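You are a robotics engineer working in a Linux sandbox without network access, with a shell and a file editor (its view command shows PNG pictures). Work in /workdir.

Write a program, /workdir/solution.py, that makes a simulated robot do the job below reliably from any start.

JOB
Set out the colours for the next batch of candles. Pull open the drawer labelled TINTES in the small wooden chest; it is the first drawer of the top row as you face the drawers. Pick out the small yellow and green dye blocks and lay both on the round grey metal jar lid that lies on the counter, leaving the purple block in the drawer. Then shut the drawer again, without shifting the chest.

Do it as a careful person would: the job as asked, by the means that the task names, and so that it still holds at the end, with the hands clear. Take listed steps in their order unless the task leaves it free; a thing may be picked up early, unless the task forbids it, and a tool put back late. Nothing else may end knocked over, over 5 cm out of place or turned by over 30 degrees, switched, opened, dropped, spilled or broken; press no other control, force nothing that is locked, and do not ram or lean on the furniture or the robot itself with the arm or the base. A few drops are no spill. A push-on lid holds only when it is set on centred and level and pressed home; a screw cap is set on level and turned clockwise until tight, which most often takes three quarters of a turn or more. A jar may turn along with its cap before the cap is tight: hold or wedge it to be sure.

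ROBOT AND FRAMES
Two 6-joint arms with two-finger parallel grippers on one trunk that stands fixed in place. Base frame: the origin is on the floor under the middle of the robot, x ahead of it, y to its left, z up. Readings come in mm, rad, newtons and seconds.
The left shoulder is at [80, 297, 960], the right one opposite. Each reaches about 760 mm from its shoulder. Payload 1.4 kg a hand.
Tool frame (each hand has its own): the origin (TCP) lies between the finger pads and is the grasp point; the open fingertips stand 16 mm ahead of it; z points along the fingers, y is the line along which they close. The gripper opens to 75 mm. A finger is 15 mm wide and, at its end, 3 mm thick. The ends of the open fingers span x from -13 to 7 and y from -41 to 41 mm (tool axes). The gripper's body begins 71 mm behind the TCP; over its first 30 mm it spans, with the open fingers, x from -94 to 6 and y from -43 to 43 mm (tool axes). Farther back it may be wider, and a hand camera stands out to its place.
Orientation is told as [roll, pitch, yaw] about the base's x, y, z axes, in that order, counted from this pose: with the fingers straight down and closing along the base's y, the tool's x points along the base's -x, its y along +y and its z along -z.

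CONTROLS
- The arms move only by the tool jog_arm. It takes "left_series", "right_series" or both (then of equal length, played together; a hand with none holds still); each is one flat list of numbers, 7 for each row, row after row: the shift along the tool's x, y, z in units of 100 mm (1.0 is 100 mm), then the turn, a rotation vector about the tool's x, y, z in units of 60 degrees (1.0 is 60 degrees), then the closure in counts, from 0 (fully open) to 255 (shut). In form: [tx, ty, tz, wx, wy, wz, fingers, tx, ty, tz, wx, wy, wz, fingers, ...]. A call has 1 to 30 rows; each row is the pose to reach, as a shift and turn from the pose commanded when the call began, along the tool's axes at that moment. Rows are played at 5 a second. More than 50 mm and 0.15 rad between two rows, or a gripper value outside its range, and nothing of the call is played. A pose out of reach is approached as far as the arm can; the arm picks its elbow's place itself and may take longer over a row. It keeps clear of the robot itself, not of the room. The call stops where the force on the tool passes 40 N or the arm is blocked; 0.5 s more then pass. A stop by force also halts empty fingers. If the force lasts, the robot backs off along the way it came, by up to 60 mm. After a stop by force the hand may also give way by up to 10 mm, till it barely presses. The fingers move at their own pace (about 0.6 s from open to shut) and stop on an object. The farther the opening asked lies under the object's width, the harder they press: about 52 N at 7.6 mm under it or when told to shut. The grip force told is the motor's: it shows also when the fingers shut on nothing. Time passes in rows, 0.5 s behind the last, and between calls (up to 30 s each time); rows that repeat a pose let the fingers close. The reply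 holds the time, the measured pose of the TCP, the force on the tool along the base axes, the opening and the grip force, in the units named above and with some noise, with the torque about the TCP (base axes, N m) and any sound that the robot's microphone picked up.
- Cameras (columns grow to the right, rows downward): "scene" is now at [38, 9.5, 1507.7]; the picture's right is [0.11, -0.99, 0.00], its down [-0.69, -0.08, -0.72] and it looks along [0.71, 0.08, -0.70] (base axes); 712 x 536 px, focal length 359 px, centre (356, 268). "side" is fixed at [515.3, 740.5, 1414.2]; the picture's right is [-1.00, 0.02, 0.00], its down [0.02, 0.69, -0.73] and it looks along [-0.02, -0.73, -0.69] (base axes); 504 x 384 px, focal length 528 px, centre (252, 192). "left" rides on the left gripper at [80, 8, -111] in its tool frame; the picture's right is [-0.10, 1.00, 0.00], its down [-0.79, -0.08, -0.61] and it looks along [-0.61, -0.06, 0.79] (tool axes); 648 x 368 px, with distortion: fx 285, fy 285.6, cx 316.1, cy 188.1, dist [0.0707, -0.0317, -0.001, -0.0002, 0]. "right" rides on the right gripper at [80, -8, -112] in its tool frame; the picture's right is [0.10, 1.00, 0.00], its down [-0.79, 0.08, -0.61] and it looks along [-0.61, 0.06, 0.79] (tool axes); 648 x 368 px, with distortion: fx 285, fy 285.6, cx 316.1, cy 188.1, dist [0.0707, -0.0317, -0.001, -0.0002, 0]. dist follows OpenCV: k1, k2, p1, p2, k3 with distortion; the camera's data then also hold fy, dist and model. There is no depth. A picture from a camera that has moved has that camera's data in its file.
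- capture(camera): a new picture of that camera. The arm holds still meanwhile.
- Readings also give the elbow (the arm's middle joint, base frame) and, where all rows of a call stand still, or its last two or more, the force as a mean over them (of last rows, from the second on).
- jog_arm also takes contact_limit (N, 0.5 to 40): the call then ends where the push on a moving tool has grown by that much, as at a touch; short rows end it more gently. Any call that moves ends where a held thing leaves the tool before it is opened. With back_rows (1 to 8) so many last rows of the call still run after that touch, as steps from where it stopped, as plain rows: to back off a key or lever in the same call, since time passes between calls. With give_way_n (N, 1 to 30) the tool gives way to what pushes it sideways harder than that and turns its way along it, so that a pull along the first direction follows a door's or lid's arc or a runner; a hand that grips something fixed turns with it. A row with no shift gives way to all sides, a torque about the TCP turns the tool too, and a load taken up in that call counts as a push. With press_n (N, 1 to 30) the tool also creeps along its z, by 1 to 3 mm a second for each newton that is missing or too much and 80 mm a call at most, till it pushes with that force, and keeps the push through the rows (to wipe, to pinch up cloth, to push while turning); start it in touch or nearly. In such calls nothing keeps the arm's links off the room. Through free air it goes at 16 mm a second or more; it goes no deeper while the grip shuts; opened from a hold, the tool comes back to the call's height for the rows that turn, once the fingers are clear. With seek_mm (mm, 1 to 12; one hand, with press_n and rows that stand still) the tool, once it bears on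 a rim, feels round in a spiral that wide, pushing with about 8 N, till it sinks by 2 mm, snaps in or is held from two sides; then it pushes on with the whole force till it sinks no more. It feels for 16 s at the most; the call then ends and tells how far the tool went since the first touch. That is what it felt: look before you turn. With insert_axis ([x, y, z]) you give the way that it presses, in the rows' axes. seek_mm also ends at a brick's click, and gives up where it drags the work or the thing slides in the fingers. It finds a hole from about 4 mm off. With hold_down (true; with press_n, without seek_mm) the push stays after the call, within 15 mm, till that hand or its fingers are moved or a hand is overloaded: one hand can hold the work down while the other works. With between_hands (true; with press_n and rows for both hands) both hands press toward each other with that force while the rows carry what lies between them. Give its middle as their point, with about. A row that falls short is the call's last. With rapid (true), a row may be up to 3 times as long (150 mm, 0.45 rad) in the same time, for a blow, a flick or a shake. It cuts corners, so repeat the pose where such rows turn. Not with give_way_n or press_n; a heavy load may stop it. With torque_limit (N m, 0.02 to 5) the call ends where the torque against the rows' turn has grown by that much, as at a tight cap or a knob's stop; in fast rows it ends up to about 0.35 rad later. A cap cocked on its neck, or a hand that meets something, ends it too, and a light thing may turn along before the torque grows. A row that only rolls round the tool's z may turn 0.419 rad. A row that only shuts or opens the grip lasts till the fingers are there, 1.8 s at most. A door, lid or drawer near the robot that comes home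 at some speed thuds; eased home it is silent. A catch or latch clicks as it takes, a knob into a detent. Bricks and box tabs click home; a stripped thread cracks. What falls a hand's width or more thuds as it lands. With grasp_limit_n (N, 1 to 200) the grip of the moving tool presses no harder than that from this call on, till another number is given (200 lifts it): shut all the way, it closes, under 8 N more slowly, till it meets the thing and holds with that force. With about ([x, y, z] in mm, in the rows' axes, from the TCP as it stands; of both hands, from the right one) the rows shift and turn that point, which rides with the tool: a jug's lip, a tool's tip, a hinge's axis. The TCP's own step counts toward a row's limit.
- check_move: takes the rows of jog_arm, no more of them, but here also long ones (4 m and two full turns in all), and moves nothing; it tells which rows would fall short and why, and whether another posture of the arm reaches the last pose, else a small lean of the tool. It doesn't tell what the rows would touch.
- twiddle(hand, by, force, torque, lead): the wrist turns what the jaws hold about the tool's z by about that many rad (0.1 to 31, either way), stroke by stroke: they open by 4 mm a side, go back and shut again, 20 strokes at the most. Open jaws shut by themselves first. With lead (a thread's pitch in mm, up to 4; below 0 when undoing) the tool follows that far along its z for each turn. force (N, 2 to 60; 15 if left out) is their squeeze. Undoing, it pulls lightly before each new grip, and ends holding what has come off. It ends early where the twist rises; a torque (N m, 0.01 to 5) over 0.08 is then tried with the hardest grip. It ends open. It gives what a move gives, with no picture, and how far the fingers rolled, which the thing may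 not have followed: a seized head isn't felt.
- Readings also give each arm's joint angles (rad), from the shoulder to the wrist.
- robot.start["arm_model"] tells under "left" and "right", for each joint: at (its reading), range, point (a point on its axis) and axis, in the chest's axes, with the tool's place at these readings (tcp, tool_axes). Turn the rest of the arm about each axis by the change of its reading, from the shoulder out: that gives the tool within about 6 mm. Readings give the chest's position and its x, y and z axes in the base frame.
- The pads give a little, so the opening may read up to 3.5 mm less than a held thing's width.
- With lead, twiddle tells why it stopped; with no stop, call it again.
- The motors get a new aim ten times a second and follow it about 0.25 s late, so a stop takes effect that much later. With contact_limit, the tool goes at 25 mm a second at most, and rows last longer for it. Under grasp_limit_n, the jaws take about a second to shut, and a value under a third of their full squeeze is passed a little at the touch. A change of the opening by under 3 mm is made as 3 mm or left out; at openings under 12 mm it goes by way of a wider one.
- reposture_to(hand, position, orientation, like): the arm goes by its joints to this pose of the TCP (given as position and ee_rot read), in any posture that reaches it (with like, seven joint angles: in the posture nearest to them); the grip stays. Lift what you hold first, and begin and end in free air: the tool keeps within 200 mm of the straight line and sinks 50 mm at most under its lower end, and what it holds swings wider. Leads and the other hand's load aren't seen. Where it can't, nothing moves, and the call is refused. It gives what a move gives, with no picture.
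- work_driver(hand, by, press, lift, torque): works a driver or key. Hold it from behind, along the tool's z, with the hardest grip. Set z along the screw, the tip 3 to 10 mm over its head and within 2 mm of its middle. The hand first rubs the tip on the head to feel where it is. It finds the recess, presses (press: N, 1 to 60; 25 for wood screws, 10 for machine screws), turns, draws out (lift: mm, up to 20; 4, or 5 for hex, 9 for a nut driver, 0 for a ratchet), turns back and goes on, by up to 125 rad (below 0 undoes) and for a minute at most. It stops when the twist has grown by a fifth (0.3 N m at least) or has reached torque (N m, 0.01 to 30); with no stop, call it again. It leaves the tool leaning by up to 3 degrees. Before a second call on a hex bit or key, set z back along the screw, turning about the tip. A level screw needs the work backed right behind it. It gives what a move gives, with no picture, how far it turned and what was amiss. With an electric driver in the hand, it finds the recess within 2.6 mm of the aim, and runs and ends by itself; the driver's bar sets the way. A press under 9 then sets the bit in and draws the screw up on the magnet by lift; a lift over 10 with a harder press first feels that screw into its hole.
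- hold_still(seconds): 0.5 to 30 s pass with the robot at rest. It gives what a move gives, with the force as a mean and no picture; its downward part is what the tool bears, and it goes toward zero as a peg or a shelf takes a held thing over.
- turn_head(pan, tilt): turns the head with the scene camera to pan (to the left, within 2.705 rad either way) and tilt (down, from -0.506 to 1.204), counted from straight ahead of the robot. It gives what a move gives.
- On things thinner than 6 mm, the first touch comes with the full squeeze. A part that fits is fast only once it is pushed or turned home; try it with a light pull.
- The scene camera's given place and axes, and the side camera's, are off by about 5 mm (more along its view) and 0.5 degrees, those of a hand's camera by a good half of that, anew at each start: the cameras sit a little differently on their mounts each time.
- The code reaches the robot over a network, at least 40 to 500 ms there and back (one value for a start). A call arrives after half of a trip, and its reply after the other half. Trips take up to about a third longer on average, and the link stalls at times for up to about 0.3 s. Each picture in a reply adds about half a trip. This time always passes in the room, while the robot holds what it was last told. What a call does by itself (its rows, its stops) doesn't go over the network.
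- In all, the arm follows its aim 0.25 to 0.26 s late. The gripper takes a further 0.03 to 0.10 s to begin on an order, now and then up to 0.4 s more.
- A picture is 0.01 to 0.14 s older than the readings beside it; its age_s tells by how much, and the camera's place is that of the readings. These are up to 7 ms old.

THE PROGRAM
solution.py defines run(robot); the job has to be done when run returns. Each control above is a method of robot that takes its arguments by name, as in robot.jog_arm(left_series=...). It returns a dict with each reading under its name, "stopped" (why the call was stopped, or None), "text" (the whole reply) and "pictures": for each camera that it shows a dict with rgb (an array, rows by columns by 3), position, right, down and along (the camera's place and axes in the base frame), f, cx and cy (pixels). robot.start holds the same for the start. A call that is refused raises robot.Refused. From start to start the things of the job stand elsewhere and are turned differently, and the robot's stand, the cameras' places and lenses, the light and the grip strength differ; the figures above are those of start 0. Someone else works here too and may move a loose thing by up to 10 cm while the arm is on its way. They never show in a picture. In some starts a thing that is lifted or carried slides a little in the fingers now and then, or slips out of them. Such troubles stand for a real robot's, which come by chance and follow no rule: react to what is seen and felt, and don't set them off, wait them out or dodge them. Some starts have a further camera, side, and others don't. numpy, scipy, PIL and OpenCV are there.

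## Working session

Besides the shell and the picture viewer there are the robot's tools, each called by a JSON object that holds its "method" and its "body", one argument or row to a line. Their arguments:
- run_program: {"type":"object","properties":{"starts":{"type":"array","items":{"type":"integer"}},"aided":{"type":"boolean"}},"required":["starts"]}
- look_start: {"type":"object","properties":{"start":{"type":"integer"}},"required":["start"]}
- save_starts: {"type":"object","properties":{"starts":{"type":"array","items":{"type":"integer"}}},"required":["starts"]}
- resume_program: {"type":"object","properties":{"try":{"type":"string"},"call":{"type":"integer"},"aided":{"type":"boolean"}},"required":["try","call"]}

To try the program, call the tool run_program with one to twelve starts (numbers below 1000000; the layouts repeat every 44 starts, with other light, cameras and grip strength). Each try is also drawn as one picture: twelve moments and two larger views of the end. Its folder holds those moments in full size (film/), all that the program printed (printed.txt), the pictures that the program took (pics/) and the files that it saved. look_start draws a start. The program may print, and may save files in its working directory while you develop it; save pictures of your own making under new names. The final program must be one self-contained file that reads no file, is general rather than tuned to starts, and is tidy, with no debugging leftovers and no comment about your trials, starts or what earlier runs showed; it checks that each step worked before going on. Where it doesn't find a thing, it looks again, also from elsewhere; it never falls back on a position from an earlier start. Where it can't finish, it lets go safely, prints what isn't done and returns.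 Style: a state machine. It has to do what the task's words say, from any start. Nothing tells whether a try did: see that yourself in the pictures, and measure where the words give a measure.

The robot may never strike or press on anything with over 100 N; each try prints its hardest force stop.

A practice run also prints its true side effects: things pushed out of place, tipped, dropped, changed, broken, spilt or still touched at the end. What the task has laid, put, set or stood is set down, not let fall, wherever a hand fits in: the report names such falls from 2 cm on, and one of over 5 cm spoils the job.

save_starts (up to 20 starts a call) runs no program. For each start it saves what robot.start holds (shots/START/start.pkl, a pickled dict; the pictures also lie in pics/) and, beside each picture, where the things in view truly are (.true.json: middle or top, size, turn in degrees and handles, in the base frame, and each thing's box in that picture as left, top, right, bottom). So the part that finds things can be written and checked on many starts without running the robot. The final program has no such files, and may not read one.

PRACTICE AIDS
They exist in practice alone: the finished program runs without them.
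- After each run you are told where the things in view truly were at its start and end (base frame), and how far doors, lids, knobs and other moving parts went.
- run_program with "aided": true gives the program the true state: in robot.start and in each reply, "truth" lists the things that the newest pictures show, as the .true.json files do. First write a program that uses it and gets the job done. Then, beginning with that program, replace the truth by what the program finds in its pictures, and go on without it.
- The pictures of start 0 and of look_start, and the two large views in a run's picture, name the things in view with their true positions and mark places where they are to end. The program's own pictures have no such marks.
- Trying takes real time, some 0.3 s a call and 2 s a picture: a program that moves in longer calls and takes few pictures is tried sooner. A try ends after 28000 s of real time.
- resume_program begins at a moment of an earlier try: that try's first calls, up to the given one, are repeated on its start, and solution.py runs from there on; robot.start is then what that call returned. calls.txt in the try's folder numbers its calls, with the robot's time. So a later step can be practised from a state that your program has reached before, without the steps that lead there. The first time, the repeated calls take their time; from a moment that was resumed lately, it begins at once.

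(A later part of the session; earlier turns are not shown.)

```bash
cd /workdir && cat src/d_things.py src/e_chain.py src/f_room.py
```

```text
LID_RADIUS, LID_HEIGHT = 35.7, 12.0
BLOCK_WIDTH, BLOCK_HEIGHT = 14.0, 8.0
FLAT = np.array([BLOCK_WIDTH, BLOCK_WIDTH, BLOCK_HEIGHT])
ON_EDGE = np.array([BLOCK_WIDTH, BLOCK_HEIGHT, BLOCK_WIDTH])
CORNERS = np.array([(x, y, z) for x in (-0.5, 0.5) for y in (-0.5, 0.5) for z in (-0.5, 0.5)])


def circle(count):
    angles = np.arange(count) * 2 * np.pi / count
    return np.c_[np.cos(angles), np.sin(angles), 0 * angles]


def level_grid(centre, half, step):
    """Points of a level square grid, as rows along x and columns along y."""
    x, y = np.meshgrid(*(np.arange(-h, h + step / 2, step) for h in np.broadcast_to(half, 2)), indexing="ij")
    return np.dstack([x, y, 0 * x]) + centre


def search_chest(view, opening):
    """The likeliest poses of the chest in a wide picture: wood where it should be, none on the labels or around."""
    rgb = blur(view.rgb, 0.6)
    wood = blur((woodness(rgb).clip(0, 0.35) - 0.05) * (rgb[..., 0] > 1.1 * rgb[..., 1]), 1.2)
    inside = [(x, y, 162) for x in (15, 75, 135) for y in np.linspace(-150, 150, 6)]
    inside += [(-4, y, z) for y in np.linspace(-145, 145, 4) for z in (18, 95)]
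    labels = [(-4 - opening * (c == r == 1), c * COLUMN + y, 60 + r * ROW)
              for c in (-1, 0, 1) for r in (0, 1) for y in (-22, 22)]
    outside = [(x, y, z) for x, z in ((-35, 0), (168, 162)) for y in np.linspace(-150, 150, 6)]
    outside += [(x, y, z) for x, z in ((0, 10), (140, 162)) for y in (-185, 185)]
    places = level_grid([560, -100, COUNTER_Z], [320, 500], 8.0).reshape(-1, 3)
    found = []
    for yaw in np.radians(np.arange(-42, 43, 6)):
        axes, score = turn(UP * yaw), 0
        for points, weight in ((inside, 1.0), (labels, -0.5), (outside, -0.5)):
            score += weight * sample(wood, view.project(places[:, None] + np.array(points) @ axes.T)).mean(1)
        found.append((score.max(), Pose(places[score.argmax()], axes)))
    return [pose for _, pose in sorted(found, key=lambda item: -item[0])[:4]]


def match_from_afar(view, chest, opening):
    """Matches the chest, whose place on the counter is only roughly known, to a picture of the scene camera."""
    pose = chest.inverse() @ view.pose
    slides = np.array([[10, 0, 0, 0, 0, 0, 0], [0, 10, 0, 0, 0, 0, 0], 0.05 * np.r_[np.cross(UP, pose.p), UP, 0]])
    spread = slides.T @ slides + np.diag([5, 5, 6, 0.009, 0.009, 0.009, 1.5]) ** 2
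    return Match(view, pose, opening, spread)


def bare_counter(view, grid, lid, shown):
    """Which points of a level grid show plain counter that runs on unbroken from the lid's surroundings."""
    rgb = np.log(sample(blur(view.rgb, 0.8), view.project(grid)) + 15)
    known, away = shown(grid), np.linalg.norm((grid - lid)[..., :2], axis=-1)
    around = known & (away > 50) & (away < 90)
    off = rgb - np.median(rgb[around], 0)
    light = off.mean(-1)
    edges = np.hypot(*np.gradient(blur(light, 1.0))) / np.linalg.norm(grid[1, 0] - grid[0, 0])
    plain = known & (np.abs(light) < 0.9) & (np.ptp(off, axis=-1) < 0.2) & (edges < 0.012)
    patches = cv2.connectedComponents(cv2.erode(np.uint8(plain), np.ones((3, 3))), connectivity=4)[1]
    sizes = np.bincount(patches[around], minlength=2)
    return patches == 1 + sizes[1:].argmax()


def faces_eye(points, spokes, eye):
    """Whether the lid's wall, which looks along the spokes at these points, is turned to the eye."""
    return (unit(eye - points) * spokes).sum(-1) > 0.15


def search_lid(view, centre, half, shown):
    """The place near `centre` that looks most like the grey round lid, and how much (0 to 1)."""
    step, rim = 2.0, int(LID_RADIUS / 2) + 3
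    top, picture = level_grid(centre, np.add(half, rim * step), step), blur(view.rgb, 0.7)
    rows, columns = top.shape[0] - 2 * rim, top.shape[1] - 2 * rim
    score, seen, spokes = np.zeros((rows, columns)), np.zeros((rows, columns)), circle(48)
    for grid in (top - UP * LID_HEIGHT, top):
        rgb = blur(sample(picture, view.project(grid)), 0.7)
        known = cv2.erode(shown(grid).astype(np.float32), np.ones((3, 3)))
        slope = np.dstack(np.gradient(np.log(rgb.mean(-1) + 15)))
        slope /= np.linalg.norm(slope, axis=-1, keepdims=True) + 0.025
        for spoke in spokes:
            i, j = np.round(rim + spoke[:2] * LID_RADIUS / step).astype(int)
            window = np.s_[i:i + rows, j:j + columns]
            counts = known[window] * (grid is top or faces_eye(grid[window], spoke, view.pose.p))
            score += counts * (np.abs(slope[window] @ spoke[:2]) - np.abs(slope[window] @ [spoke[1], -spoke[0]]))
            seen += counts
    colourful = blur((rgb.max(-1) - rgb.min(-1)) / (rgb.max(-1) + 20), 6)[rim:rim + rows, rim:rim + columns]
    score = score / np.maximum(seen, 0.8 * len(spokes)) - 2 * np.maximum(colourful - 0.25, 0)
    i, j = np.unravel_index(score.argmax(), score.shape)
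    return top[i + rim, j + rim], score[i, j]


def fit_lid(view, top, height_spread, shown):
    """Fits the lid's outline to the picture: the middle of its top, and the share of the outline in view found."""
    start, spokes = np.array(top, float), circle(60)
    edges = spokes * LID_RADIUS
    edges[faces_eye(top + edges, spokes, view.pose.p), 2] = -LID_HEIGHT
    tangents = np.cross(UP, spokes)
    weight = np.diag(1 / np.array([10, 10, height_spread]) ** 2)
    size = view.f[0] * LID_RADIUS / np.linalg.norm(top - view.pose.p)
    for reach in np.maximum(np.round(size * np.array([0.1, 0.07, 0.05, 0, 0])), 2):
        points = top + edges
        uv, visible = view.project(points), shown(points)
        normal = unit((view.project(points + tangents) - uv)[:, ::-1] * [1, -1])
        offset, strength = edge_offsets(view, uv, normal, reach)
        rows = np.stack([((view.project(points + axis) - uv) * normal).sum(1) for axis in np.eye(3)], 1)
        trust, step = np.clip((strength - 0.04) / 0.12, 0, 1) * visible, np.zeros(3)
        for _ in range(5):
            w = trust / (1 + (2 * (offset - rows @ step) / reach) ** 2) ** 2
            step = np.linalg.solve((rows.T * w) @ rows + weight, (rows.T * w) @ offset - weight @ (top - start))
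        top = top + step
    return top, ((trust > 0.2) & (np.abs(offset - rows @ step) < 1.0)).sum() / max(visible.sum(), 30)


def dye_share(rgb, colour):
    """How much each pixel has this block's colour, from 0 to 1; the chest's wood has none of the three."""
    red, green, blue = np.moveaxis(rgb / (rgb.max(-1, keepdims=True) + 8), -1, 0)
    greener, redder = green - 0.55 * blue - 0.45 * red, red - green
    signs = {"yellow": [greener / 0.12, redder / 0.04 + 1.5, (red - blue) / 0.15 - 1],
             "green": [greener / 0.15, -redder / 0.08 - 0.5],
             "purple": [-greener / 0.12 - 0.3]}
    return np.clip(signs[colour], 0, 1).prod(0)


def search_block(view, colour, floor, allowed, shown):
    """The point of the level grid `floor` on which this block seems to lie, and how clearly (0 to 1)."""
    top = floor + UP * BLOCK_HEIGHT
    step = np.linalg.norm(floor[1, 0] - floor[0, 0])
    known = shown(top).astype(np.float32)
    share = sample(dye_share(blur(view.rgb, 0.8), colour), view.project(top)) * known
    x, y = np.mgrid[-14:15, -14:15] * step
    core, ring = np.hypot(x, y) < 7, (np.hypot(x, y) > 12) & (np.hypot(x, y) < 18)
    means = [cv2.filter2D(share, -1, np.float32(k / k.sum()), borderType=cv2.BORDER_CONSTANT)
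             / np.maximum(cv2.filter2D(known, -1, np.float32(k / k.sum()), borderType=cv2.BORDER_CONSTANT), least)
             for k, least in ((core, 0.5), (ring, 0.25))]
    score = (means[0] - means[1]) * allowed
    best = np.unravel_index(score.argmax(), score.shape)
    return floor[best], score[best]


def fit_block(view, colour, foot, shown):
    """Fits a block that lies near `foot`, flat or on edge: its pose, its size, and how much of its top was seen."""
    step, half = 0.5, 40
    grid = level_grid(foot + UP * BLOCK_HEIGHT, 2 * half * step, step)
    known = cv2.erode(shown(grid[::2, ::2]).astype(np.float32), np.ones((3, 3)))
    known = cv2.resize(known, grid.shape[:2])
    rgb = sample(blur(view.rgb, 0.6), view.project(grid))
    dye = np.abs(rgb @ [-0.45, 1, -0.55]) * np.clip(4 * dye_share(rgb, colour), 0, 1)
    away = np.linalg.norm(grid[..., :2] - foot[:2], axis=-1)
    core, around = dye[(away < 7) & (known > 0.5)], dye[(away > 13) & (known > 0.5)]
    if min(len(core), len(around)) < 20:
        return None, FLAT, 0.0
    low = np.median(around)
    own = np.float32(np.clip(2 * (dye - low) / max(np.percentile(core, 70) - low, 1.0) - 1, -1, 1) * known)
    slant = (foot - view.pose.p)[:2] / (view.pose.p[2] - foot[2])
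    best = (-np.inf,)
    for size, yaws, handicap in ((FLAT, range(0, 90, 3), 0), (ON_EDGE, range(0, 180, 6), 80)):
        for yaw in np.radians(yaws):
            corners = (CORNERS * (size - [1.4, 1.4, 0])) @ turn(UP * yaw).T + UP * (size[2] / 2 - BLOCK_HEIGHT)
            flat = ((corners[:, :2] + corners[:, 2:] * slant) / step + half)[:, ::-1]
            whole, top = np.zeros((2, 2 * half + 1, 2 * half + 1), np.float32)
            for mask, outline in ((whole, flat), (top, flat[1::2])):
                cv2.fillConvexPoly(mask, cv2.convexHull(np.int32(outline * 16)), 1, shift=4)
            on_top = cv2.matchTemplate(own, top, cv2.TM_CCORR)
            score = on_top + 0.7 * cv2.matchTemplate(own.clip(0), whole - top, cv2.TM_CCORR) - handicap
            score[away[half:-half, half:-half] > 11] = -np.inf
            at = np.unravel_index(score.argmax(), score.shape)
            if score[at] > best[0]:
                middle = grid[at[0] + half, at[1] + half] + UP * (size[2] / 2 - BLOCK_HEIGHT)
                best = (score[at], Pose(middle, turn(UP * yaw)), size, on_top[at] / top.sum())
    return best[1:]


# An arm's joints: heading, shoulder, elbow, wrist pitch, wrist swing and twist, each followed by a link along x.
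ARM_BASE = {"left": np.array([60.0, 300.0, 960.0]), "right": np.array([60.0, -300.0, 960.0])}
JOINT_AXES = np.eye(3)[[2, 1, 1, 1, 2, 0]]
LINKS = np.array([20.0, 264.0, 252.3, 74.0, 0.0, 0.0])
JOINT_LOW = np.array([-2.5, -3.1, 0.2, -1.29, -1.53, -2.05])
JOINT_HIGH = np.array([2.5, 0.48, 2.81, 1.77, 1.53, 2.05])
FLANGE = Pose([166.3, 0, -44], [[0, 0, 1], [0, 1, 0], [-1, 0, 0]])


def link_ends(base, joints):
    """The frames at the ends of the six links."""
    frames = [Pose(base, np.eye(3))]
    for k, (axis, length) in enumerate(zip(JOINT_AXES, LINKS)):
        axes = turn(axis * joints[..., k:k + 1])
        frames.append(frames[-1] @ Pose(axes[..., 0] * length, axes))
    return frames[1:]


def tool_at(base, joints):
    return link_ends(base, joints)[-1] @ FLANGE


def joints_for(base, tool):
    """Joint angles for tool poses, elbow up; an elbow below 0 stands for a pose beyond the arm's length."""
    wrist = tool @ FLANGE.inverse()
    x, y, z = np.moveaxis(wrist.p - base, -1, 0)
    heading = np.arctan2(y, x)
    axes = turn(-heading[..., None] * UP) @ wrist.R
    lean = np.arctan2(-axes[..., 2, 0], axes[..., 0, 0])
    swing = np.arcsin(np.clip(axes[..., 1, 0], -1, 1))
    twist = np.arctan2(-axes[..., 1, 2], axes[..., 1, 1])
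    hub, upper, fore, last = LINKS[:4]
    out, down = np.hypot(x, y) - hub - last * np.cos(lean), -z - last * np.sin(lean)
    cosine = (out ** 2 + down ** 2 - upper ** 2 - fore ** 2) / (2 * upper * fore)
    elbow = np.arccos(np.clip(cosine, -1, 1)) - np.sqrt(2 * np.maximum(cosine - 1, 0))
    shoulder = np.arctan2(down, out) - np.arctan2(fore * np.sin(elbow), upper + fore * np.cos(elbow))
    return np.stack([heading, shoulder, elbow, lean - shoulder - elbow, swing, twist], -1)


def joint_margin(joints):
    return np.minimum(joints - JOINT_LOW, JOINT_HIGH - joints).min(-1)


class Solid:
    """A box, or an upright cylinder, about the origin of its pose."""

    def __init__(self, pose, size, cylinder=False):
        self.pose, self.size, self.cylinder = pose, np.array(size, float), cylinder

    @classmethod
    def between(cls, low, high, frame=Pose(np.zeros(3), np.eye(3))):
        return cls(Pose(frame.outward(np.add(low, high) / 2), frame.R), np.subtract(high, low))

    def corners(self):
        return self.pose.outward(CORNERS * self.size)

    def top(self):
        return self.pose.p[2] + self.size[2] / 2

    def foot(self):
        return self.pose.p - UP * self.size[2] / 2

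    def distance(self, points):
        x, y, z = np.abs(np.float32(self.pose.R.T) @ np.float32(points - self.pose.p).reshape(-1, 3).T)
        if self.cylinder:
            x, y = np.hypot(x, y), 0 * y
        x, y, z = (v - float(s) / 2 for v, s in zip((x, y, z), self.size))
        outside = np.sqrt(x.clip(0) ** 2 + y.clip(0) ** 2 + z.clip(0) ** 2)
        return (outside + np.maximum(np.maximum(x, y), z).clip(None, 0)).reshape(np.shape(points)[:-1])


ROBOT_TABLE = Solid.between([-400, -600, 0], [163, 600, 846])
ROBOT_PARTS = [ROBOT_TABLE, Solid(Pose([0, 0, 1200], np.eye(3)), [110, 110, 900], True)]
ROBOT_PARTS += [Solid(Pose(base - 60 * UP, np.eye(3)), [130, 130, 220], True) for base in ARM_BASE.values()]


def mask_table(view):
    """Marks the pixels that the robot's own table hides."""
    rows, columns = view.free.shape
    uv = np.dstack(np.meshgrid(np.arange(0, columns, 4), np.arange(0, rows, 4))) + 1.5
    corners = ROBOT_TABLE.corners()
    met = cast(view.pose.p, view.rays(uv).reshape(-1, 3), corners[:1], corners[-1:] + [14, 0, 7])[1]
    view.free = view.free * cv2.resize(np.float32(met < 0).reshape(uv.shape[:2]), (columns, rows))


def clearance(points, radii, solids):
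    """For each set of spheres, the least distance to any of the solids, counted up to 60 mm."""
    least = np.full(points.shape[:-2], 60.0)
    flat = points.reshape(-1, 3)
    if len(flat):
        low, high = flat.min(0) - 100, flat.max(0) + 100
        for solid in solids:
            corners = solid.corners()
            if (corners.max(0) > low).all() and (corners.min(0) < high).all():
                least = np.minimum(least, (solid.distance(points) - radii).min(-1))
    return least


class Room:
    """What has been seen of the chest, its drawer, the lid, the blocks and the bare counter (base frame)."""

    def __init__(self):
        self.chest = self.lid = self.bare = None
        self.opening, self.opening_spread = 0.0, 1.0
        self.blocks = {}
        self.counter = level_grid([550, 0, COUNTER_Z], [340, 480], 4.0)

    def drawer(self):
        """The frame at the middle of the front end of the drawer's floor."""
        return self.chest @ Pose([-self.opening, DRAWER_Y, DRAWER_FLOOR], np.eye(3))

    def in_drawer(self, point):
        x, y, z = self.drawer().inward(point)
        return 0 < x < 140 and abs(y) < DRAWER_HALF and 0 < z < 20

    def on_lid(self, point):
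        return np.linalg.norm((point - self.lid)[:2]) < LID_RADIUS - 9 and point[2] > self.lid[2]

    def slide_drawer(self, opening, spread):
        for block in self.blocks.values():
            if self.in_drawer(block.pose.p):
                block.pose = block.pose.shifted(self.chest.R[:, 0] * (self.opening - opening))
        self.opening, self.opening_spread = opening, spread

    def solids(self, knob=True):
        """Everything fixed that a hand must keep clear of."""
        found = ROBOT_PARTS + [Solid.between([163, -900, 0], [1200, 900, COUNTER_Z])]
        if self.chest is not None:
            found += [Solid.between(low, high, self.chest) for low, high in zip(*chest_boxes(self.opening, knob))]
        if self.lid is not None:
            size = [2 * LID_RADIUS, 2 * LID_RADIUS, LID_HEIGHT]
            found.append(Solid(Pose(self.lid - UP * LID_HEIGHT / 2, np.eye(3)), size, True))
        return found

    def solids_over(self, foot):
        """The same, with whatever bears a block at `foot` sunk out of the fingertips' way."""
        return [Solid(solid.pose.shifted(-14 * UP), solid.size, solid.cylinder)
                if solid.distance(foot - UP) < 8 and abs(solid.top() - foot[2]) < 8 else solid
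                for solid in self.solids()]

    def hidden(self, eye, points):
        """Which points the chest hides from the eye."""
        origin, boxes = self.chest.inward(eye), chest_boxes(self.opening)
        rays = self.chest.inward(points).reshape(-1, 3) - origin
        first = np.concatenate([cast(origin, unit(rays[i:i + 8000]), *boxes)[0] for i in range(0, len(rays), 8000)])
        return (first < np.linalg.norm(rays, axis=1) - 0.5).reshape(np.shape(points)[:-1])

    def shown_in(self, view):
        return lambda points: view.sees(view.project(points)) & ~self.hidden(view.pose.p, points)

    def bare_margin(self, points):
        """How far the plain counter runs on round the places under these points."""
        cells = (points[..., :2] - self.counter[0, 0, :2]) / (self.counter[1, 1] - self.counter[0, 0])[:2]
        return sample(self.bare, cells[..., ::-1])

    def see_chest(self, view):
        """Finds the chest in a picture of the scene camera, whose pose is then told by the chest's."""
        def best_match(guesses):
            return max((match_from_afar(view, guess, self.opening) for guess in guesses), key=lambda m: m.count)

        mask_table(view)
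        match = None if self.chest is None else best_match([self.chest])
        if match is None or match.share < 0.6:
            match = best_match(search_chest(view, self.opening))
        match = match_from_afar(view, view.pose @ match.pose.inverse(), search_opening(view, match.pose))
        if match.share < 0.7 or match.count < 180:
            return False
        seen = view.pose @ match.pose.inverse()
        ray = seen.p - view.pose.p
        chest = Pose(seen.p + ray * (COUNTER_Z - seen.p[2]) / ray[2],
                     turn(UP * np.arctan2(seen.R[1, 0], seen.R[0, 0])))
        if self.chest is None or np.abs(self.chest.way_to(chest) * [1, 1, 1, 0, 0, 300]).max() > 12:
            self.chest, self.blocks = chest, {}
        view.pose = self.chest @ match.pose
        if abs(match.opening - self.opening) > 2.5:
            self.slide_drawer(max(match.opening, 0.0), 1.5)
        return True

    def see_lid(self, view, near=None, within=0):
        """Finds the lid near a place, or anywhere on the counter in a picture of the scene camera."""
        shown, anywhere = self.shown_in(view), near is None
        centre, half = (self.counter.mean((0, 1)), [300, 380]) if anywhere else (near, within)
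        found = []
        for level in COUNTER_Z + LID_HEIGHT + np.array([0] if anywhere else [-6, -3, 0, 3, 6]):
            rough, score = search_lid(view, np.r_[centre[:2], level], half, shown)
            found.append((score, *fit_lid(view, rough, 1.0 if anywhere else 3.0, shown)))
        score, top, share = max(found, key=lambda item: item[0] + item[2])
        if score < (0.42 if share > 0.75 else 0.5):
            return False
        for block in self.blocks.values():
            if self.lid is not None and self.on_lid(block.pose.p):
                block.pose = block.pose.shifted(top - self.lid)
        self.lid = top
        if anywhere:
            bare = bare_counter(view, self.counter, top, shown)
            step = np.linalg.norm(self.counter[1, 0] - self.counter[0, 0])
            self.bare = cv2.distanceTransform(np.uint8(bare), cv2.DIST_L2, 5) * step
        return True

    def floors(self, near, within):
        """Grids on the surfaces where a block can lie, each with the points of it that count."""
        in_drawer = level_grid([66, 0, 0], [63, DRAWER_HALF], 1.5)
        on_lid, on_counter = level_grid(self.lid, 54, 1.5), level_grid(np.r_[near[:2], COUNTER_Z], within + 20, 2.0)
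        found = [(self.drawer().outward(in_drawer), (in_drawer[..., 0] > 8) & (np.abs(in_drawer[..., 1]) < 39)),
                 (on_lid, np.linalg.norm(on_lid - self.lid, axis=-1) < LID_RADIUS),
                 (on_counter, np.linalg.norm((on_counter - self.lid)[..., :2], axis=-1) > LID_RADIUS + 3),
                 (self.chest.outward(level_grid([75, 0, CHEST_BOX[1][2]], [75, 165], 2.0)), True)]
        found = [(grid, counts & (np.linalg.norm((grid - near)[..., :2], axis=-1) < within)) for grid, counts in found]
        return [(grid, counts) for grid, counts in found if counts.any()]

    def spot_block(self, view, colour, near, within, ruled_out=()):
        """The likeliest foot of this block near a place, and how clearly it shows."""
        found = []
        for grid, counts in self.floors(near, within):
            for place in ruled_out:
                counts = counts & (np.linalg.norm(grid - place, axis=-1) > 25)
            found.append(search_block(view, colour, grid, counts, self.shown_in(view)))
        return max(found, key=lambda item: item[1])

    def see_block(self, view, colour, foot):
        """Notes the block's pose if it lies near `foot` in full view."""
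        shown = self.shown_in(view)
        pose, size, fill = fit_block(view, colour, foot, shown)
        if pose is None or fill < 0.5 or shown(Solid(pose, size).corners()[1::2]).mean() < 0.7:
            return False
        self.blocks[colour] = Solid(pose, size)
        return True
```

```bash
cd /workdir && cat src/g_arm.py src/h_plan.py
```

```text
class Setback(Exception):
    """A step did not go as planned; the weight tells how much of the patience for the job that uses up."""

    def __init__(self, reason, weight=1):
        super().__init__(reason)
        self.weight = weight


class Link:
    """The robot, with the newest of each of its readings."""

    def __init__(self, robot):
        self.robot, self.readings = robot, dict(robot.start)

    def call(self, control, **arguments):
        try:
            reply = getattr(self.robot, control)(**arguments)
        except self.robot.Refused as refusal:
            raise Setback(f"{control} was refused: {refusal}") from None
        self.readings.update(reply)
        return reply

    def picture(self, camera):
        return View(self.call("capture", camera=camera)["pictures"][camera])


def hand_spheres():
    """Spheres that cover the shut hand: x, y, z, radius, and the side to which each goes as the hand opens."""
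    depth, back, thick = FINGER_PROFILE[::-1].T
    spheres = []
    for k, z in enumerate(np.r_[np.arange(16, -55, -2.5), -60, -66]):
        edge, outer = np.interp(z, depth, back), np.interp(z, depth, thick)
        section = [(FINGER_FRONT, outer), (edge, outer)] + [(edge / 2, outer)] * (k % 3 == 0)
        section += [(FINGER_FRONT, 0), (edge, 0)] * (k < 6 or k % 4 == 0)
        spheres += [(x, side * y, z, 0, side) for x, y in section for side in (-1, 1)]
    spheres += [(x, y, -85, 17, 0) for x in (-79, -56, -32, -9) for y in (-29, 0, 29)]
    spheres += [(-44, 0, z, radius, 0) for z, radius in ((-120, 36), (-166, 42))]
    spheres += [(20, 0, -125, 12, 0), (45, 0, -125, 12, 0), (80, 0, -111, 28, 0)]
    return np.array(spheres, float)


HAND = hand_spheres()
# Spheres that cover the forearm's end and the wrist's motors: the link, the middle from its end, the radius.
WRIST = [(2, (-70, 0, 0), 42), (2, (0, 0, 0), 46), (3, (-40, 0, 35), 42), (3, (0, 0, 62), 42)]
FULL_GAP = 75.0
# How far each joint comes to rest short of its command, going up and going down.
JOINT_LAG = np.radians([[0.22, 0.54, 0.43, 0.22, 0.36, 0.17], [-0.22, -0.82, -0.43, -0.35, -0.34, -0.17]])
PARK = {"left": Pose([300, 380, 1000], FINGERS_DOWN), "right": Pose([290, -440, 1000], FINGERS_DOWN)}
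SWIFT, STEADY, GENTLE = 30.0, 10.0, 4.0  # mm a row


def hand_points(tools, gap):
    opened = np.asarray(gap)[..., None, None] / 2 * HAND[:, 4:] * tools.R[..., None, :, 1]
    return tools.outward(HAND[:, :3]) + opened


class Arm:
    """One arm. Its readings are off, so a Kalman filter learns from each picture of the chest what has to be added
    to the six joint angles and to the base. Poses given to it and told by it are true ones."""

    def __init__(self, link, room, side):
        self.link, self.room, self.side, self.base = link, room, side, ARM_BASE[side]
        self.command = self.read()
        self.mount = Mount(self.command.inverse() @ View(link.readings["pictures"][side]).pose)
        self.errors = np.zeros(9)
        self.cover = np.diag(np.r_[np.radians([1.5, 2, 2, 2, 2, 2]), 8, 8, 3] ** 2)
        self.last_seen = self.joints()
        self.fingers, self.held, self.view, self.sure = 0, None, None, False

    def read(self):
        angles = self.link.readings[self.side + "_ee_rot"]
        return Pose(self.link.readings[self.side + "_position"],
                    Rotation.from_euler("xyz", angles).as_matrix() @ FINGERS_DOWN)

    def gap(self):
        return float(self.link.readings[self.side + "_finger_gap"])

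    def joints(self):
        return joints_for(self.base, self.read())

    def pose_at(self, joints, errors=None):
        errors = self.errors if errors is None else errors
        return tool_at(self.base, joints + errors[..., :6]).shifted(errors[..., 6:])

    def pose(self):
        return self.pose_at(self.joints())

    def joints_to(self, tools):
        return joints_for(self.base + self.errors[6:], tools) - self.errors[:6]

    def reaches(self, tools, margin=0.0):
        """Whether the joints can take the tool there, with the camera clear of the robot's own table."""
        joints = self.joints_to(tools)
        camera = (tool_at(self.base, joints) @ self.mount.nominal).p
        return (joint_margin(joints) >= margin) & ((camera[..., 0] > 192) | (camera[..., 2] > 875))

    def clearance(self, tools, gap, solids, held=None):
        """The room round the hand and the wrist at these poses, and round a held block (in the tool's frame)."""
        links = link_ends(self.base, joints_for(self.base, tools))
        wrist = np.concatenate([links[link].outward([middle]) for link, middle, _ in WRIST], -2)
        parts = [(hand_points(tools, gap), HAND[:, 3]), (wrist, [radius for *_, radius in WRIST])]
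        parts += [] if held is None else [(tools.outward(held.corners()), 0)]
        return np.min([clearance(points, radii, solids) for points, radii in parts], 0)

    def play(self, tools, **options):
        """Sends tool poses, as the robot reads them, as the rows of one call."""
        local = self.command.inverse() @ tools
        rows = np.c_[local.p / 100, turn_between(np.eye(3), local.R) / np.radians(60), [self.fingers] * len(local.p)]
        reply = self.link.call("jog_arm", **{self.side + "_series": rows.ravel().tolist()}, **options)
        self.command = tools[-1]
        short = [f"{key}: {reply[key]}" for key in reply if "out of reach" in key]
        if reply["stopped"] or short:
            self.command = self.read()
            raise Setback(f"the {self.side} arm stopped: {reply['stopped'] or short[0]}")

    def glide(self, corners, pace):
        """Follows a line through these joint angles, eased in and out, each joint led by what friction holds back."""
        start = self.joints()
        corners = np.vstack([start, corners])
        line = along(corners, np.arange(len(corners)), np.linspace(0, len(corners) - 1, 6 * len(corners)))
        tools = tool_at(self.base, line)
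        steps = np.linalg.norm(tools[:-1].way_to(tools[1:]).reshape(-1, 2, 3), axis=-1) * [1, 300]
        length = np.r_[0, np.cumsum(steps.max(1) + 1e-6)]
        share = np.linspace(0, 1, int(1.5 * length[-1] / pace) + 4)[1:]
        rows = along(line, length, length[-1] * share ** 2 * (3 - 2 * share))
        lead, leads = joints_for(self.base, self.command) - start, []
        for k, step in enumerate(np.diff(rows, axis=0, prepend=[start])):
            ahead = (np.sign(step) * (rows[k:] - rows[k] + step)).max(0)
            lead = np.where(ahead > np.radians(0.05), np.where(step > 0, *JOINT_LAG), lead)
            leads.append(lead)
        for part in np.array_split(rows + leads, -(-len(rows) // 24)):
            self.play(tool_at(self.base, part))
            behind = self.command.way_to(self.read())
            if np.linalg.norm(behind[:3]) > 32:
                self.play(self.command.nudged(np.linspace(0, 1, 9)[1:, None] * behind))
                raise Setback(f"something holds the {self.side} arm back")

    def miss(self, tool):
        """How far the hand is from this pose; the arm cannot set its height as finely as the rest."""
        return np.linalg.norm((tool.p - self.pose().p) * [1, 1, 0.6])

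    def settle(self, tool, tolerance):
        """Corrects the joints that fell short of this pose or ran over."""
        goal = self.joints_to(tool)
        for _ in range(3):
            if self.miss(tool) < tolerance:
                break
            share = np.clip((goal - self.joints()) / np.radians(0.1), -1, 1)
            self.play(tool_at(self.base, goal + np.abs(share) * np.where(share > 0, *JOINT_LAG))[None])

    def follow(self, tools, pace):
        """Glides through true poses."""
        joints = self.joints_to(tools).reshape(-1, 6)
        if joint_margin(joints).min() < -0.02 and joints[:, 2].min() < 0.1:
            raise Setback(f"the {self.side} arm cannot reach so far")
        self.glide(joints, pace)

    def grip(self, gap, force=200):
        self.fingers = int(round(255 * np.clip(1 - gap / FULL_GAP, 0, 1)))
        self.play(self.command.shifted(np.zeros((6 if gap == 0 else 3, 3))), grasp_limit_n=force)

    def look(self):
        """Takes a picture with the hand's camera and learns from the chest in it; the view gets its true pose."""
        view = self.link.picture(self.side)
        joints = joints_for(self.base, view.pose @ self.mount.nominal.inverse())
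        if self.held is None:
            self.mount.learn(view, self.gap())
        mask_own_hand(view, self.mount.pose, self.gap())
        self.view, view.pose = copy(view), self.pose_at(joints) @ self.mount.pose
        mask_table(view)
        moved, self.last_seen = np.abs(joints - self.last_seen), joints
        drift = 0.012 * moved + np.minimum(moved, np.radians(0.4)) * [0.7, 0.15, 0.15, 0.2, 0.4, 0.4]
        self.cover += np.diag(np.r_[drift + 1e-4, np.full(3, 0.1 + 0.7 * moved.max())] ** 2)
        self.sure = self.learn(view, joints)
        view.pose = self.pose_at(joints) @ self.mount.pose
        return view

    def learn(self, view, joints):
        """The filter's update; tells whether the chest showed where it should."""
        room = self.room

        def camera(errors):
            return room.chest.inverse() @ self.pose_at(joints, errors) @ self.mount.pose

        steps = np.diag([1e-4] * 6 + [0.01] * 3)
        slopes, cover = np.zeros((7, 10)), np.zeros((10, 10))
        slopes[:6, :9] = camera(self.errors).way_to(camera(self.errors + steps)).T / steps.diagonal()
        slopes[6, 9], cover[:9, :9], cover[9, 9] = 1, self.cover, room.opening_spread ** 2
        spread = slopes @ cover @ slopes.T + np.diag([0.4] * 3 + [0.002] * 3 + [0.1]) ** 2
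        matches = []
        for doubt, search in ((1.5, False), (1.5, True), (4.0, True)):
            matches.append(Match(view, camera(self.errors), room.opening, doubt ** 2 * spread, search))
            match = max(matches, key=lambda m: m.found.sum() - 0.3 * m.change @ np.linalg.solve(spread, m.change))
            if match.share > (0.7 if search else 0.9):
                break
        if match.share < 0.6 or match.count < 25:
            if match.count > 100 * match.share and match.share < 0.45:
                raise Setback("the chest is not where it was seen")
            return False
        riding = match.line.rides & view.sees(match.line.uv)
        if riding.sum() > 40 and match.found[riding].mean() < 0.2:
            raise Setback("the drawer is not where it was seen")
        told, change = match.told / 3, np.zeros(10)
        cover = np.linalg.inv(np.linalg.inv(cover) + slopes.T @ told @ slopes)
        for _ in range(3):
            left = np.r_[camera(self.errors + change[:9]).way_to(match.pose), match.opening - room.opening - change[9]]
            change = cover @ slopes.T @ (told @ (left + slopes @ change) + match.pull / 3)
        self.errors, self.cover = self.errors + change[:9], cover[:9, :9]
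        room.slide_drawer(room.opening + change[9], np.hypot(np.sqrt(cover[9, 9]), 0.2))
        return True


CLEAR = 24.0  # mm round the hand on its way from one place to another
WAY_STEP = 5.0
LEAST_ROOM = 1.5  # mm round the hand where it takes or lays a block
KNOB_GAP, DRAG_GAP, LET_GO = 40.0, 4.0, 9.0
HAND_OVER = 3.0  # the cost of laying a block on the counter for the other arm
Plan = namedtuple("Plan", "cost arm way gap")


def strain(arm, tools):
    """The cost of postures near the arm's full length or a joint's end; infinite beyond them."""
    joints = arm.joints_to(tools)
    cost = 8 * np.maximum(0.55 - joints[..., 2], 0) + 10 * np.maximum(0.15 - joint_margin(joints), 0)
    return np.where(arm.reaches(tools, 0.02), cost, np.inf)


def way_out(arm, tool, gap, solids, held=None):
    """The clearest line of poses from a tight place out into free air, or None."""
    steps = np.arange(0, 181, WAY_STEP)
    slant, upright, lean, side = combinations(np.radians([0, 15, 30, 45, 60, 90]), [0, 15, 35], [0, 0.003], [0, 1])
    back = unit(np.array([arm.base - tool.p, np.cross(UP, tool.R[:, 1])]) * [1, 1, 0])[side.astype(int)]
    later = np.maximum(steps - upright[:, None], 0)[..., None]
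    onward = np.cos(slant)[:, None] * UP + np.sin(slant)[:, None] * back
    ways = tool.nudged(np.concatenate([steps[:, None] * UP + later * (onward - UP)[:, None],
                                       later * (lean[:, None] * np.cross(UP, back))[:, None]], -1))
    room = arm.clearance(ways, gap, solids, held)
    beyond = np.cumsum((room >= CLEAR) & (steps >= 50), 1)
    used = beyond - ((room >= CLEAR) & (steps >= 50)) == 0
    cost = np.where(used, np.exp(-room / 3) + 0.02, 0).sum(1) + 0.3 * slant + 50 * lean + 5 * (beyond[:, -1] == 0)
    joints = arm.joints_to(ways)
    cost += np.where(used, np.where(arm.reaches(ways), 2 * np.maximum(0.5 - joints[..., 2], 0), np.inf), 0).max(1)
    cost[np.where(used, room, 60).min(1) < min(room[0, 0], 3) - 1.5] = np.inf
    best = cost.argmin()
    return ways[best][used[best]] if np.isfinite(cost[best]) else None


def first_with_way(options, solids):
    """Of (cost, arm, tool, gap), the cheapest to which a way leads."""
    for cost, arm, tool, gap in sorted(options, key=lambda option: option[0])[:12]:
        way = way_out(arm, tool, gap, solids) if np.isfinite(cost) else None
        if way is not None:
            return Plan(cost, arm, way, gap)
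    return None


def route(arm, goal, solids):
    """Joint angles that lead to the goal: straight if that is clear, else by way of raised poses."""
    def raised(tool, height):
        tools = tool.shifted(height * UP + np.arange(0, 201, 10)[:, None] * unit((arm.base - tool.p) * [1, 1, 0]))
        joints = arm.joints_to(tools)
        return joints[np.minimum(joint_margin(joints), 0).argmax()].clip(JOINT_LOW, JOINT_HIGH)

    start, options = arm.pose(), []
    for first, last in combinations([0, 40, 90, 160], [0, 40, 90, 160]).T:
        corners = np.array([arm.joints(), raised(start, first), raised(goal, last), arm.joints_to(goal)])
        tools = arm.pose_at(along(corners, range(4), np.r_[0:1:6j, 1:2:30j, 2:3:6j]))
        room = arm.clearance(tools, arm.gap(), solids, arm.held)
        gone = np.r_[0, np.cumsum(np.linalg.norm(np.diff(tools.p, axis=0), axis=1))]
        wanted = np.minimum(np.minimum(room[0] + 0.15 * gone, room[-1] + 0.15 * (gone[-1] - gone)), CLEAR + 10)
        options.append((gone[-1] + 40 * (wanted - room).max() + 100 * np.maximum(-room.min(), 0), corners[1:]))
    return min(options, key=lambda option: option[0])[1]


def plan_view(arms, room, targets):
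    """An arm and a pose from which its camera sees as many of the points as it can, and some of the chest."""
    bearing, height, reach = combinations(np.radians(range(0, 360, 30)), np.radians([42, 55, 68, 82]), [190, 230, 290])
    eyes = targets.mean(0) + reach[:, None] * np.c_[np.cos(height) * np.cos(bearing),
                                                    np.cos(height) * np.sin(bearing), np.sin(height)]
    marks = room.chest.outward([(x, y, z) for x, z in ((-4, 60), (-4, 137), (0, 162), (100, 162))
                                for y in (-60, 50, 165)] + [(-4 - room.opening, DRAWER_Y + y, 150) for y in (-48, 48)])
    points = np.vstack([targets[::1 + len(targets) // 60], marks])
    open_to_eye = np.array([~room.hidden(eye, points - 0.01 * (points - eye)) for eye in eyes])
    yaw, pitch, roll = combinations(range(-120, 121, 20), range(-45, 31, 15), range(-45, 46, 15))
    options = []
    for arm in arms:
        cameras = Pose(eyes, (hand_axes(yaw, pitch, roll) @ arm.mount.pose.R)[:, None])
        tools = cameras @ arm.mount.pose.inverse()
        cost = strain(arm, tools) + 0.004 * reach + 0.01 * np.abs(roll)[:, None] - 0.8 * np.sin(height)
        i, j = np.nonzero(np.isfinite(cost))
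        if not len(i):
            continue
        uv = arm.view.project((points - eyes[j, None]) @ cameras.R[i, j], Pose(np.zeros(3), np.eye(3)))
        seen = arm.view.sees(uv) & (np.abs(uv / arm.view.centre - 1) < 0.9).all(-1) & open_to_eye[j]
        cost = cost[i, j] + 10 * (1 - seen[:, :-len(marks)].mean(1)) - 0.35 * seen[:, -len(marks):].sum(1).clip(0, 7)
        cost += 0.3 * np.abs(arm.joints_to(tools[i, j]) - arm.joints()).max(-1)
        best = np.argsort(cost)[:1500]
        tools, cost = tools[i[best], j[best]], cost[best]
        cost += np.maximum(CLEAR + 6 - arm.clearance(tools, arm.gap(), room.solids()), 0)
        options.append((cost.min(), arm, tools[cost.argmin()]))
    if not options:
        raise Setback("no hand's camera can be brought to look there")
    return min(options, key=lambda option: option[0])[1:]


def plan_knob(arms, room, opening):
    """How to take the knob so that the same hold can slide the drawer to this opening."""
    yaw, pitch, shallow = combinations([-8, 0, 8], range(-70, -24, 5), [0, 1])
    axes = room.chest.R @ hand_axes(yaw, pitch)
    on_pad = [-1, 0, 9] + shallow[:, None] * [-2.5, 0, 2]
    tools = Pose(room.chest.outward(KNOB - [room.opening, 0, 0]) - (axes @ on_pad[..., None])[..., 0], axes)
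    stroke = np.linspace(0, room.opening - opening, 4)[:, None, None] * room.chest.R[:, 0]
    options = []
    for arm in arms:
        cost = 6 * np.exp(-arm.clearance(tools, KNOB_GAP, room.solids(knob=False)[1:]) / 2)
        cost += 0.2 * np.abs(yaw) + ((pitch + 45) / 15) ** 2 + shallow + strain(arm, tools.shifted(stroke)).max(0)
        options += [(cost[k], arm, tools[k], KNOB_GAP) for k in range(len(cost))]
    return first_with_way(options, room.solids())


def lowest_tip(axes, gap):
    return hand_points(Pose(np.zeros(3), axes), gap)[..., :40, 2].min(-1)


def laid_poses(arm, room, spots, axes, held):
    """Tool poses that bring the held block down on these spots, and the costs of the hand's surroundings there."""
    gap = np.abs(held.pose.R[1]) @ held.size + LET_GO
    low = np.minimum(lowest_tip(axes, gap), (axes[:, 2] @ held.corners().T).min(-1))
    tools = Pose(spots - np.c_[(axes @ held.pose.p)[:, :2], low - 0.5], axes)
    free = arm.clearance(tools, gap, room.solids_over(spots.reshape(-1, 3).mean(0)))
    cost = np.where(free < LEAST_ROOM, np.inf, 6 * np.exp(-free / 5))
    cost += 12 * np.exp(-arm.clearance(tools, gap, room.blocks.values(), held) / 3)
    camera = tools.outward(HAND[-1:, :3])[..., 0, :]
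    unknown = np.clip(1 - room.bare_margin(camera) / 30, 0, 1)
    return tools, cost + 3 * unknown * np.clip((COUNTER_Z + 100 - camera[..., 2]) / 30, 0, 1), gap


def tilt_cost(normals, axes):
    """For a block's flat side (tool frame, rows) and tool axes (columns): the cost of how it leans when laid."""
    tilt = np.degrees(np.arccos(np.abs(normals @ axes[:, 2].T).clip(0, 1)))
    return np.minimum((tilt / 20) ** 2, 5 + tilt / 20)


def placings(arm, room, spot, held):
    """The tool axes with which the arm can lay the held block on the spot, and their costs."""
    yaw, pitch, roll = combinations(range(-120, 121, 10), range(-60, 21, 5), [-10, 0, 10])
    axes = hand_axes(yaw, pitch, roll)
    cost = strain(arm, Pose(spot - axes @ [2, 0, TIP_Z], axes)) + (pitch / 45) ** 2 + (roll / 15) ** 2
    axes, cost = axes[np.isfinite(cost)], cost[np.isfinite(cost)]
    return axes, cost + laid_poses(arm, room, spot, axes, held)[1]


def lid_placings(arm, room):
    """The same for a spot on the lid, before a block is in the hand."""
    empty = copy(room)
    empty.blocks = {}
    return placings(arm, empty, room.lid, Solid(Pose([1, 0, 11], np.eye(3)), FLAT))


def plan_laying(arm, room, spots):
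    """How to lay the held block on one of the spots, which lie close together."""
    held, empty = arm.held, copy(room)
    empty.blocks = {}
    axes, cost = placings(arm, empty, spots.mean(0), held)
    tilt = tilt_cost(held.pose.R[None, :, held.size.argmin()], axes)[0]
    best = np.argsort(cost + tilt)[:40]
    if not len(best):
        return None
    tools, cost, gap = laid_poses(arm, room, spots[:, None], axes[best], held)
    cost += strain(arm, tools) + tilt[best] + 1 - tools.R[..., 2, 2] ** 2
    options = [(cost[k], arm, tools[k], gap) for k in np.ndindex(cost.shape)]
    return first_with_way(options, room.solids_over(spots.mean(0)) + list(room.blocks.values()))


def lid_spots(room):
    return room.lid + 15 * circle(12)


def hand_over_spots(arms, room):
    """Places on the bare counter, best first, that both arms reach and from which the chest is in sight."""
    spots = room.counter[::3, ::3].reshape(-1, 3)
    cost = 0.1 * np.maximum(60 - room.bare_margin(spots), 0) + np.where(room.bare_margin(spots) < 30, np.inf, 0)
    cost += 0.004 * np.linalg.norm(spots - room.drawer().p, axis=1)
    cost += 0.05 * np.maximum(120 - np.min([solid.distance(spots + 100 * UP) for solid in room.solids()[4:]
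                                            if solid.top() > COUNTER_Z], 0), 0)
    for arm in arms:
        out = spots - arm.base
        axes = hand_axes(np.degrees(np.arctan2(out[:, 1], out[:, 0])), np.array([[-15], [-25], [-35]]))
        cost += (strain(arm, Pose(spots - axes @ [2, 0, TIP_Z], axes)) + [[0], [0.5], [1.5]]).min(0)
    return spots[np.argsort(cost)[:min(np.isfinite(cost).sum(), 5)]]


def held_as(block, tool):
    """The block in the tool's frame once the pads have centred it and set it upright between them."""
    pose = tool.inverse() @ block.pose
    side = pose.R[:, np.abs(pose.R[1]).argmax()]
    return Solid(Pose(pose.p * [1, 0, 1], turn(np.cross(side, [0, np.sign(side[1]), 0])) @ pose.R), block.size)


def plan_pick(arms, room, colour):
    """The arm and the grasp that take this block with the most room and best bring it on to the lid."""
    block, options = room.blocks[colour], []
    foot = block.foot()
    others = [other for other in room.blocks.values() if other is not block]
    solids = room.solids_over(foot) + others
    pad = np.array([(x, 0, z) for x in np.arange(-14, 7, 1.5) for z in np.arange(4, 16.1, 1.5)
                    if x >= np.interp(z, *FINGER_PROFILE[::-1, :2].T)])

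    def grasps(arm, axes, spare, shift):
        gap = np.abs(axes[..., 1] @ block.pose.R) @ (block.size - 1) + 1 + 2 * spare
        low, on_pad = lowest_tip(axes, gap), pad @ axes.swapaxes(-1, -2)
        depth = block.size[2] - 0.5 + low[..., None] - on_pad[..., 2]
        weight = depth.clip(1e-6, 1)[..., None]
        middle = (on_pad * weight).sum(-2) / weight.sum(-2)
        tools = Pose(foot + shift + np.concatenate([-middle[..., :2], 0.5 - low[..., None]], -1), axes)
        free = arm.clearance(tools, gap, solids)
        across = np.linspace(-0.5, 0.5, 13)[:, None] * (gap[..., None] * axes[..., 1])[..., None, :]
        hemmed_in = (free < LEAST_ROOM) | (clearance(tools.outward([[0, 0, 12]]) + across, 0, solids) < 0)
        cost = 6 * np.exp(-free / 2.5) + 0.02 * (shift ** 2).sum(-1)
        cost += 12 * np.exp(-(spare - np.abs((shift * axes[..., 1]).sum(-1))) / 2)
        hold = depth.max(-1) - BLOCK_WIDTH / 2 * np.abs(axes[..., 2, 1])
        return tools, gap, cost + 0.25 * np.maximum(6 - hold, 0) ** 2, hemmed_in

    quarter, askew, pitch, roll = combinations(range(0, 360, 90), range(-25, 26, 5), range(-55, 21, 5), range(-12, 13, 4))
    every = block.pose.R @ hand_axes(quarter + askew, pitch, roll)
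    onward = {arm: lid_placings(arm, room) for arm in arms}
    by_other = HAND_OVER + min(cost.min(initial=np.inf) for _, cost in onward.values())
    for arm in arms:
        keep = np.isfinite(strain(arm, Pose(foot - every @ [2, 0, TIP_Z], every)))
        axes, own = every[keep], (askew[keep] / 20) ** 2
        normals = block.pose.R[:, block.size.argmin()] @ axes
        places, costs = onward[arm]
        own += (tilt_cost(normals, places) + costs).min(1, initial=by_other)
        tools, _, cost, hemmed_in = grasps(arm, axes, 4.0, np.zeros(3))
        best = np.argsort(cost + own + strain(arm, tools) + 3 * hemmed_in)[:50]
        if not len(best):
            continue
        spare, x, y = combinations([2.5, 3.5, 5, 7], [-3, -1.5, 0, 1.5, 3], [-3, -1.5, 0, 1.5, 3])
        tools, gap, cost, hemmed_in = grasps(arm, axes[best, None], spare, np.c_[x, y, 0 * x])
        cost += np.where(hemmed_in, np.inf, own[best, None] + strain(arm, tools))
        options += [(cost[k, i], arm, tools[k, i], gap[k, i]) for k, i in enumerate(cost.argmin(1))]
    return first_with_way(options, solids + [block])


def plan_drag(arms, room, colour):
    """How to draw a hemmed-in block into the open with the fingertips on its top: a plan and the stroke."""
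    block = room.blocks[colour]
    solids = room.solids_over(block.foot()) + [other for other in room.blocks.values() if other is not block]
    strokes = np.concatenate([length * circle(16) for length in (12, 22, 32)])
    path = block.pose.p + np.linspace(0, 1, 8)[:, None, None] * strokes
    free = clearance(path[..., None, :], 0, solids)
    airy = clearance(path[..., None, :] + np.outer([10, 35, 60], UP), 0, solids)
    useful = (free.min(0) > min(free[0, 0], 11) - 0.5) & (airy[-1] > airy[0] + 4)
    out_of_reach = Setback(f"no hand can reach the {colour} block", weight=2)
    if not useful.any():
        raise out_of_reach
    strokes, airy = strokes[useful], airy[-1, useful]
    *angles, off = combinations(range(-120, 121, 10), range(-65, 16, 5), range(-30, 31, 10), [0, 5])
    axes = hand_axes(*angles)
    tips = hand_points(Pose(np.zeros(3), axes), DRAG_GAP)[:, :40]
    on_top = block.foot() + UP * block.size[2] + off[:, None] * unit(strokes[airy.argmax()])
    every, options = Pose(on_top - tips[np.arange(len(tips)), tips[..., 2].argmin(1)], axes), []
    for arm in arms:
        cost = strain(arm, every) + 0.3 * off + 1 - axes[:, 2, 2] ** 2
        tools, cost = every[np.isfinite(cost)], cost[np.isfinite(cost)]
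        best = np.argsort(cost + 6 * np.exp(-arm.clearance(tools, DRAG_GAP, solids) / 3))[:60]
        swept = tools[best].shifted(np.linspace(0, 1, 3)[:, None, None, None] * strokes[:, None])
        free = arm.clearance(swept, DRAG_GAP, solids).min(0)
        cost = cost[best] + 6 * np.exp(-free / 3) + strain(arm, swept[-1]) - 0.1 * airy[:, None]
        options += [(cost[i, k], arm, swept[0, i, k], strokes[i]) for i, k in np.argwhere(free > LEAST_ROOM - 1)]
    for cost, arm, tool, stroke in sorted(options, key=lambda option: option[0])[:40]:
        plan = first_with_way([(cost, arm, tool, DRAG_GAP)], solids)
        if plan is not None:
            return plan, stroke
    raise out_of_reach
```

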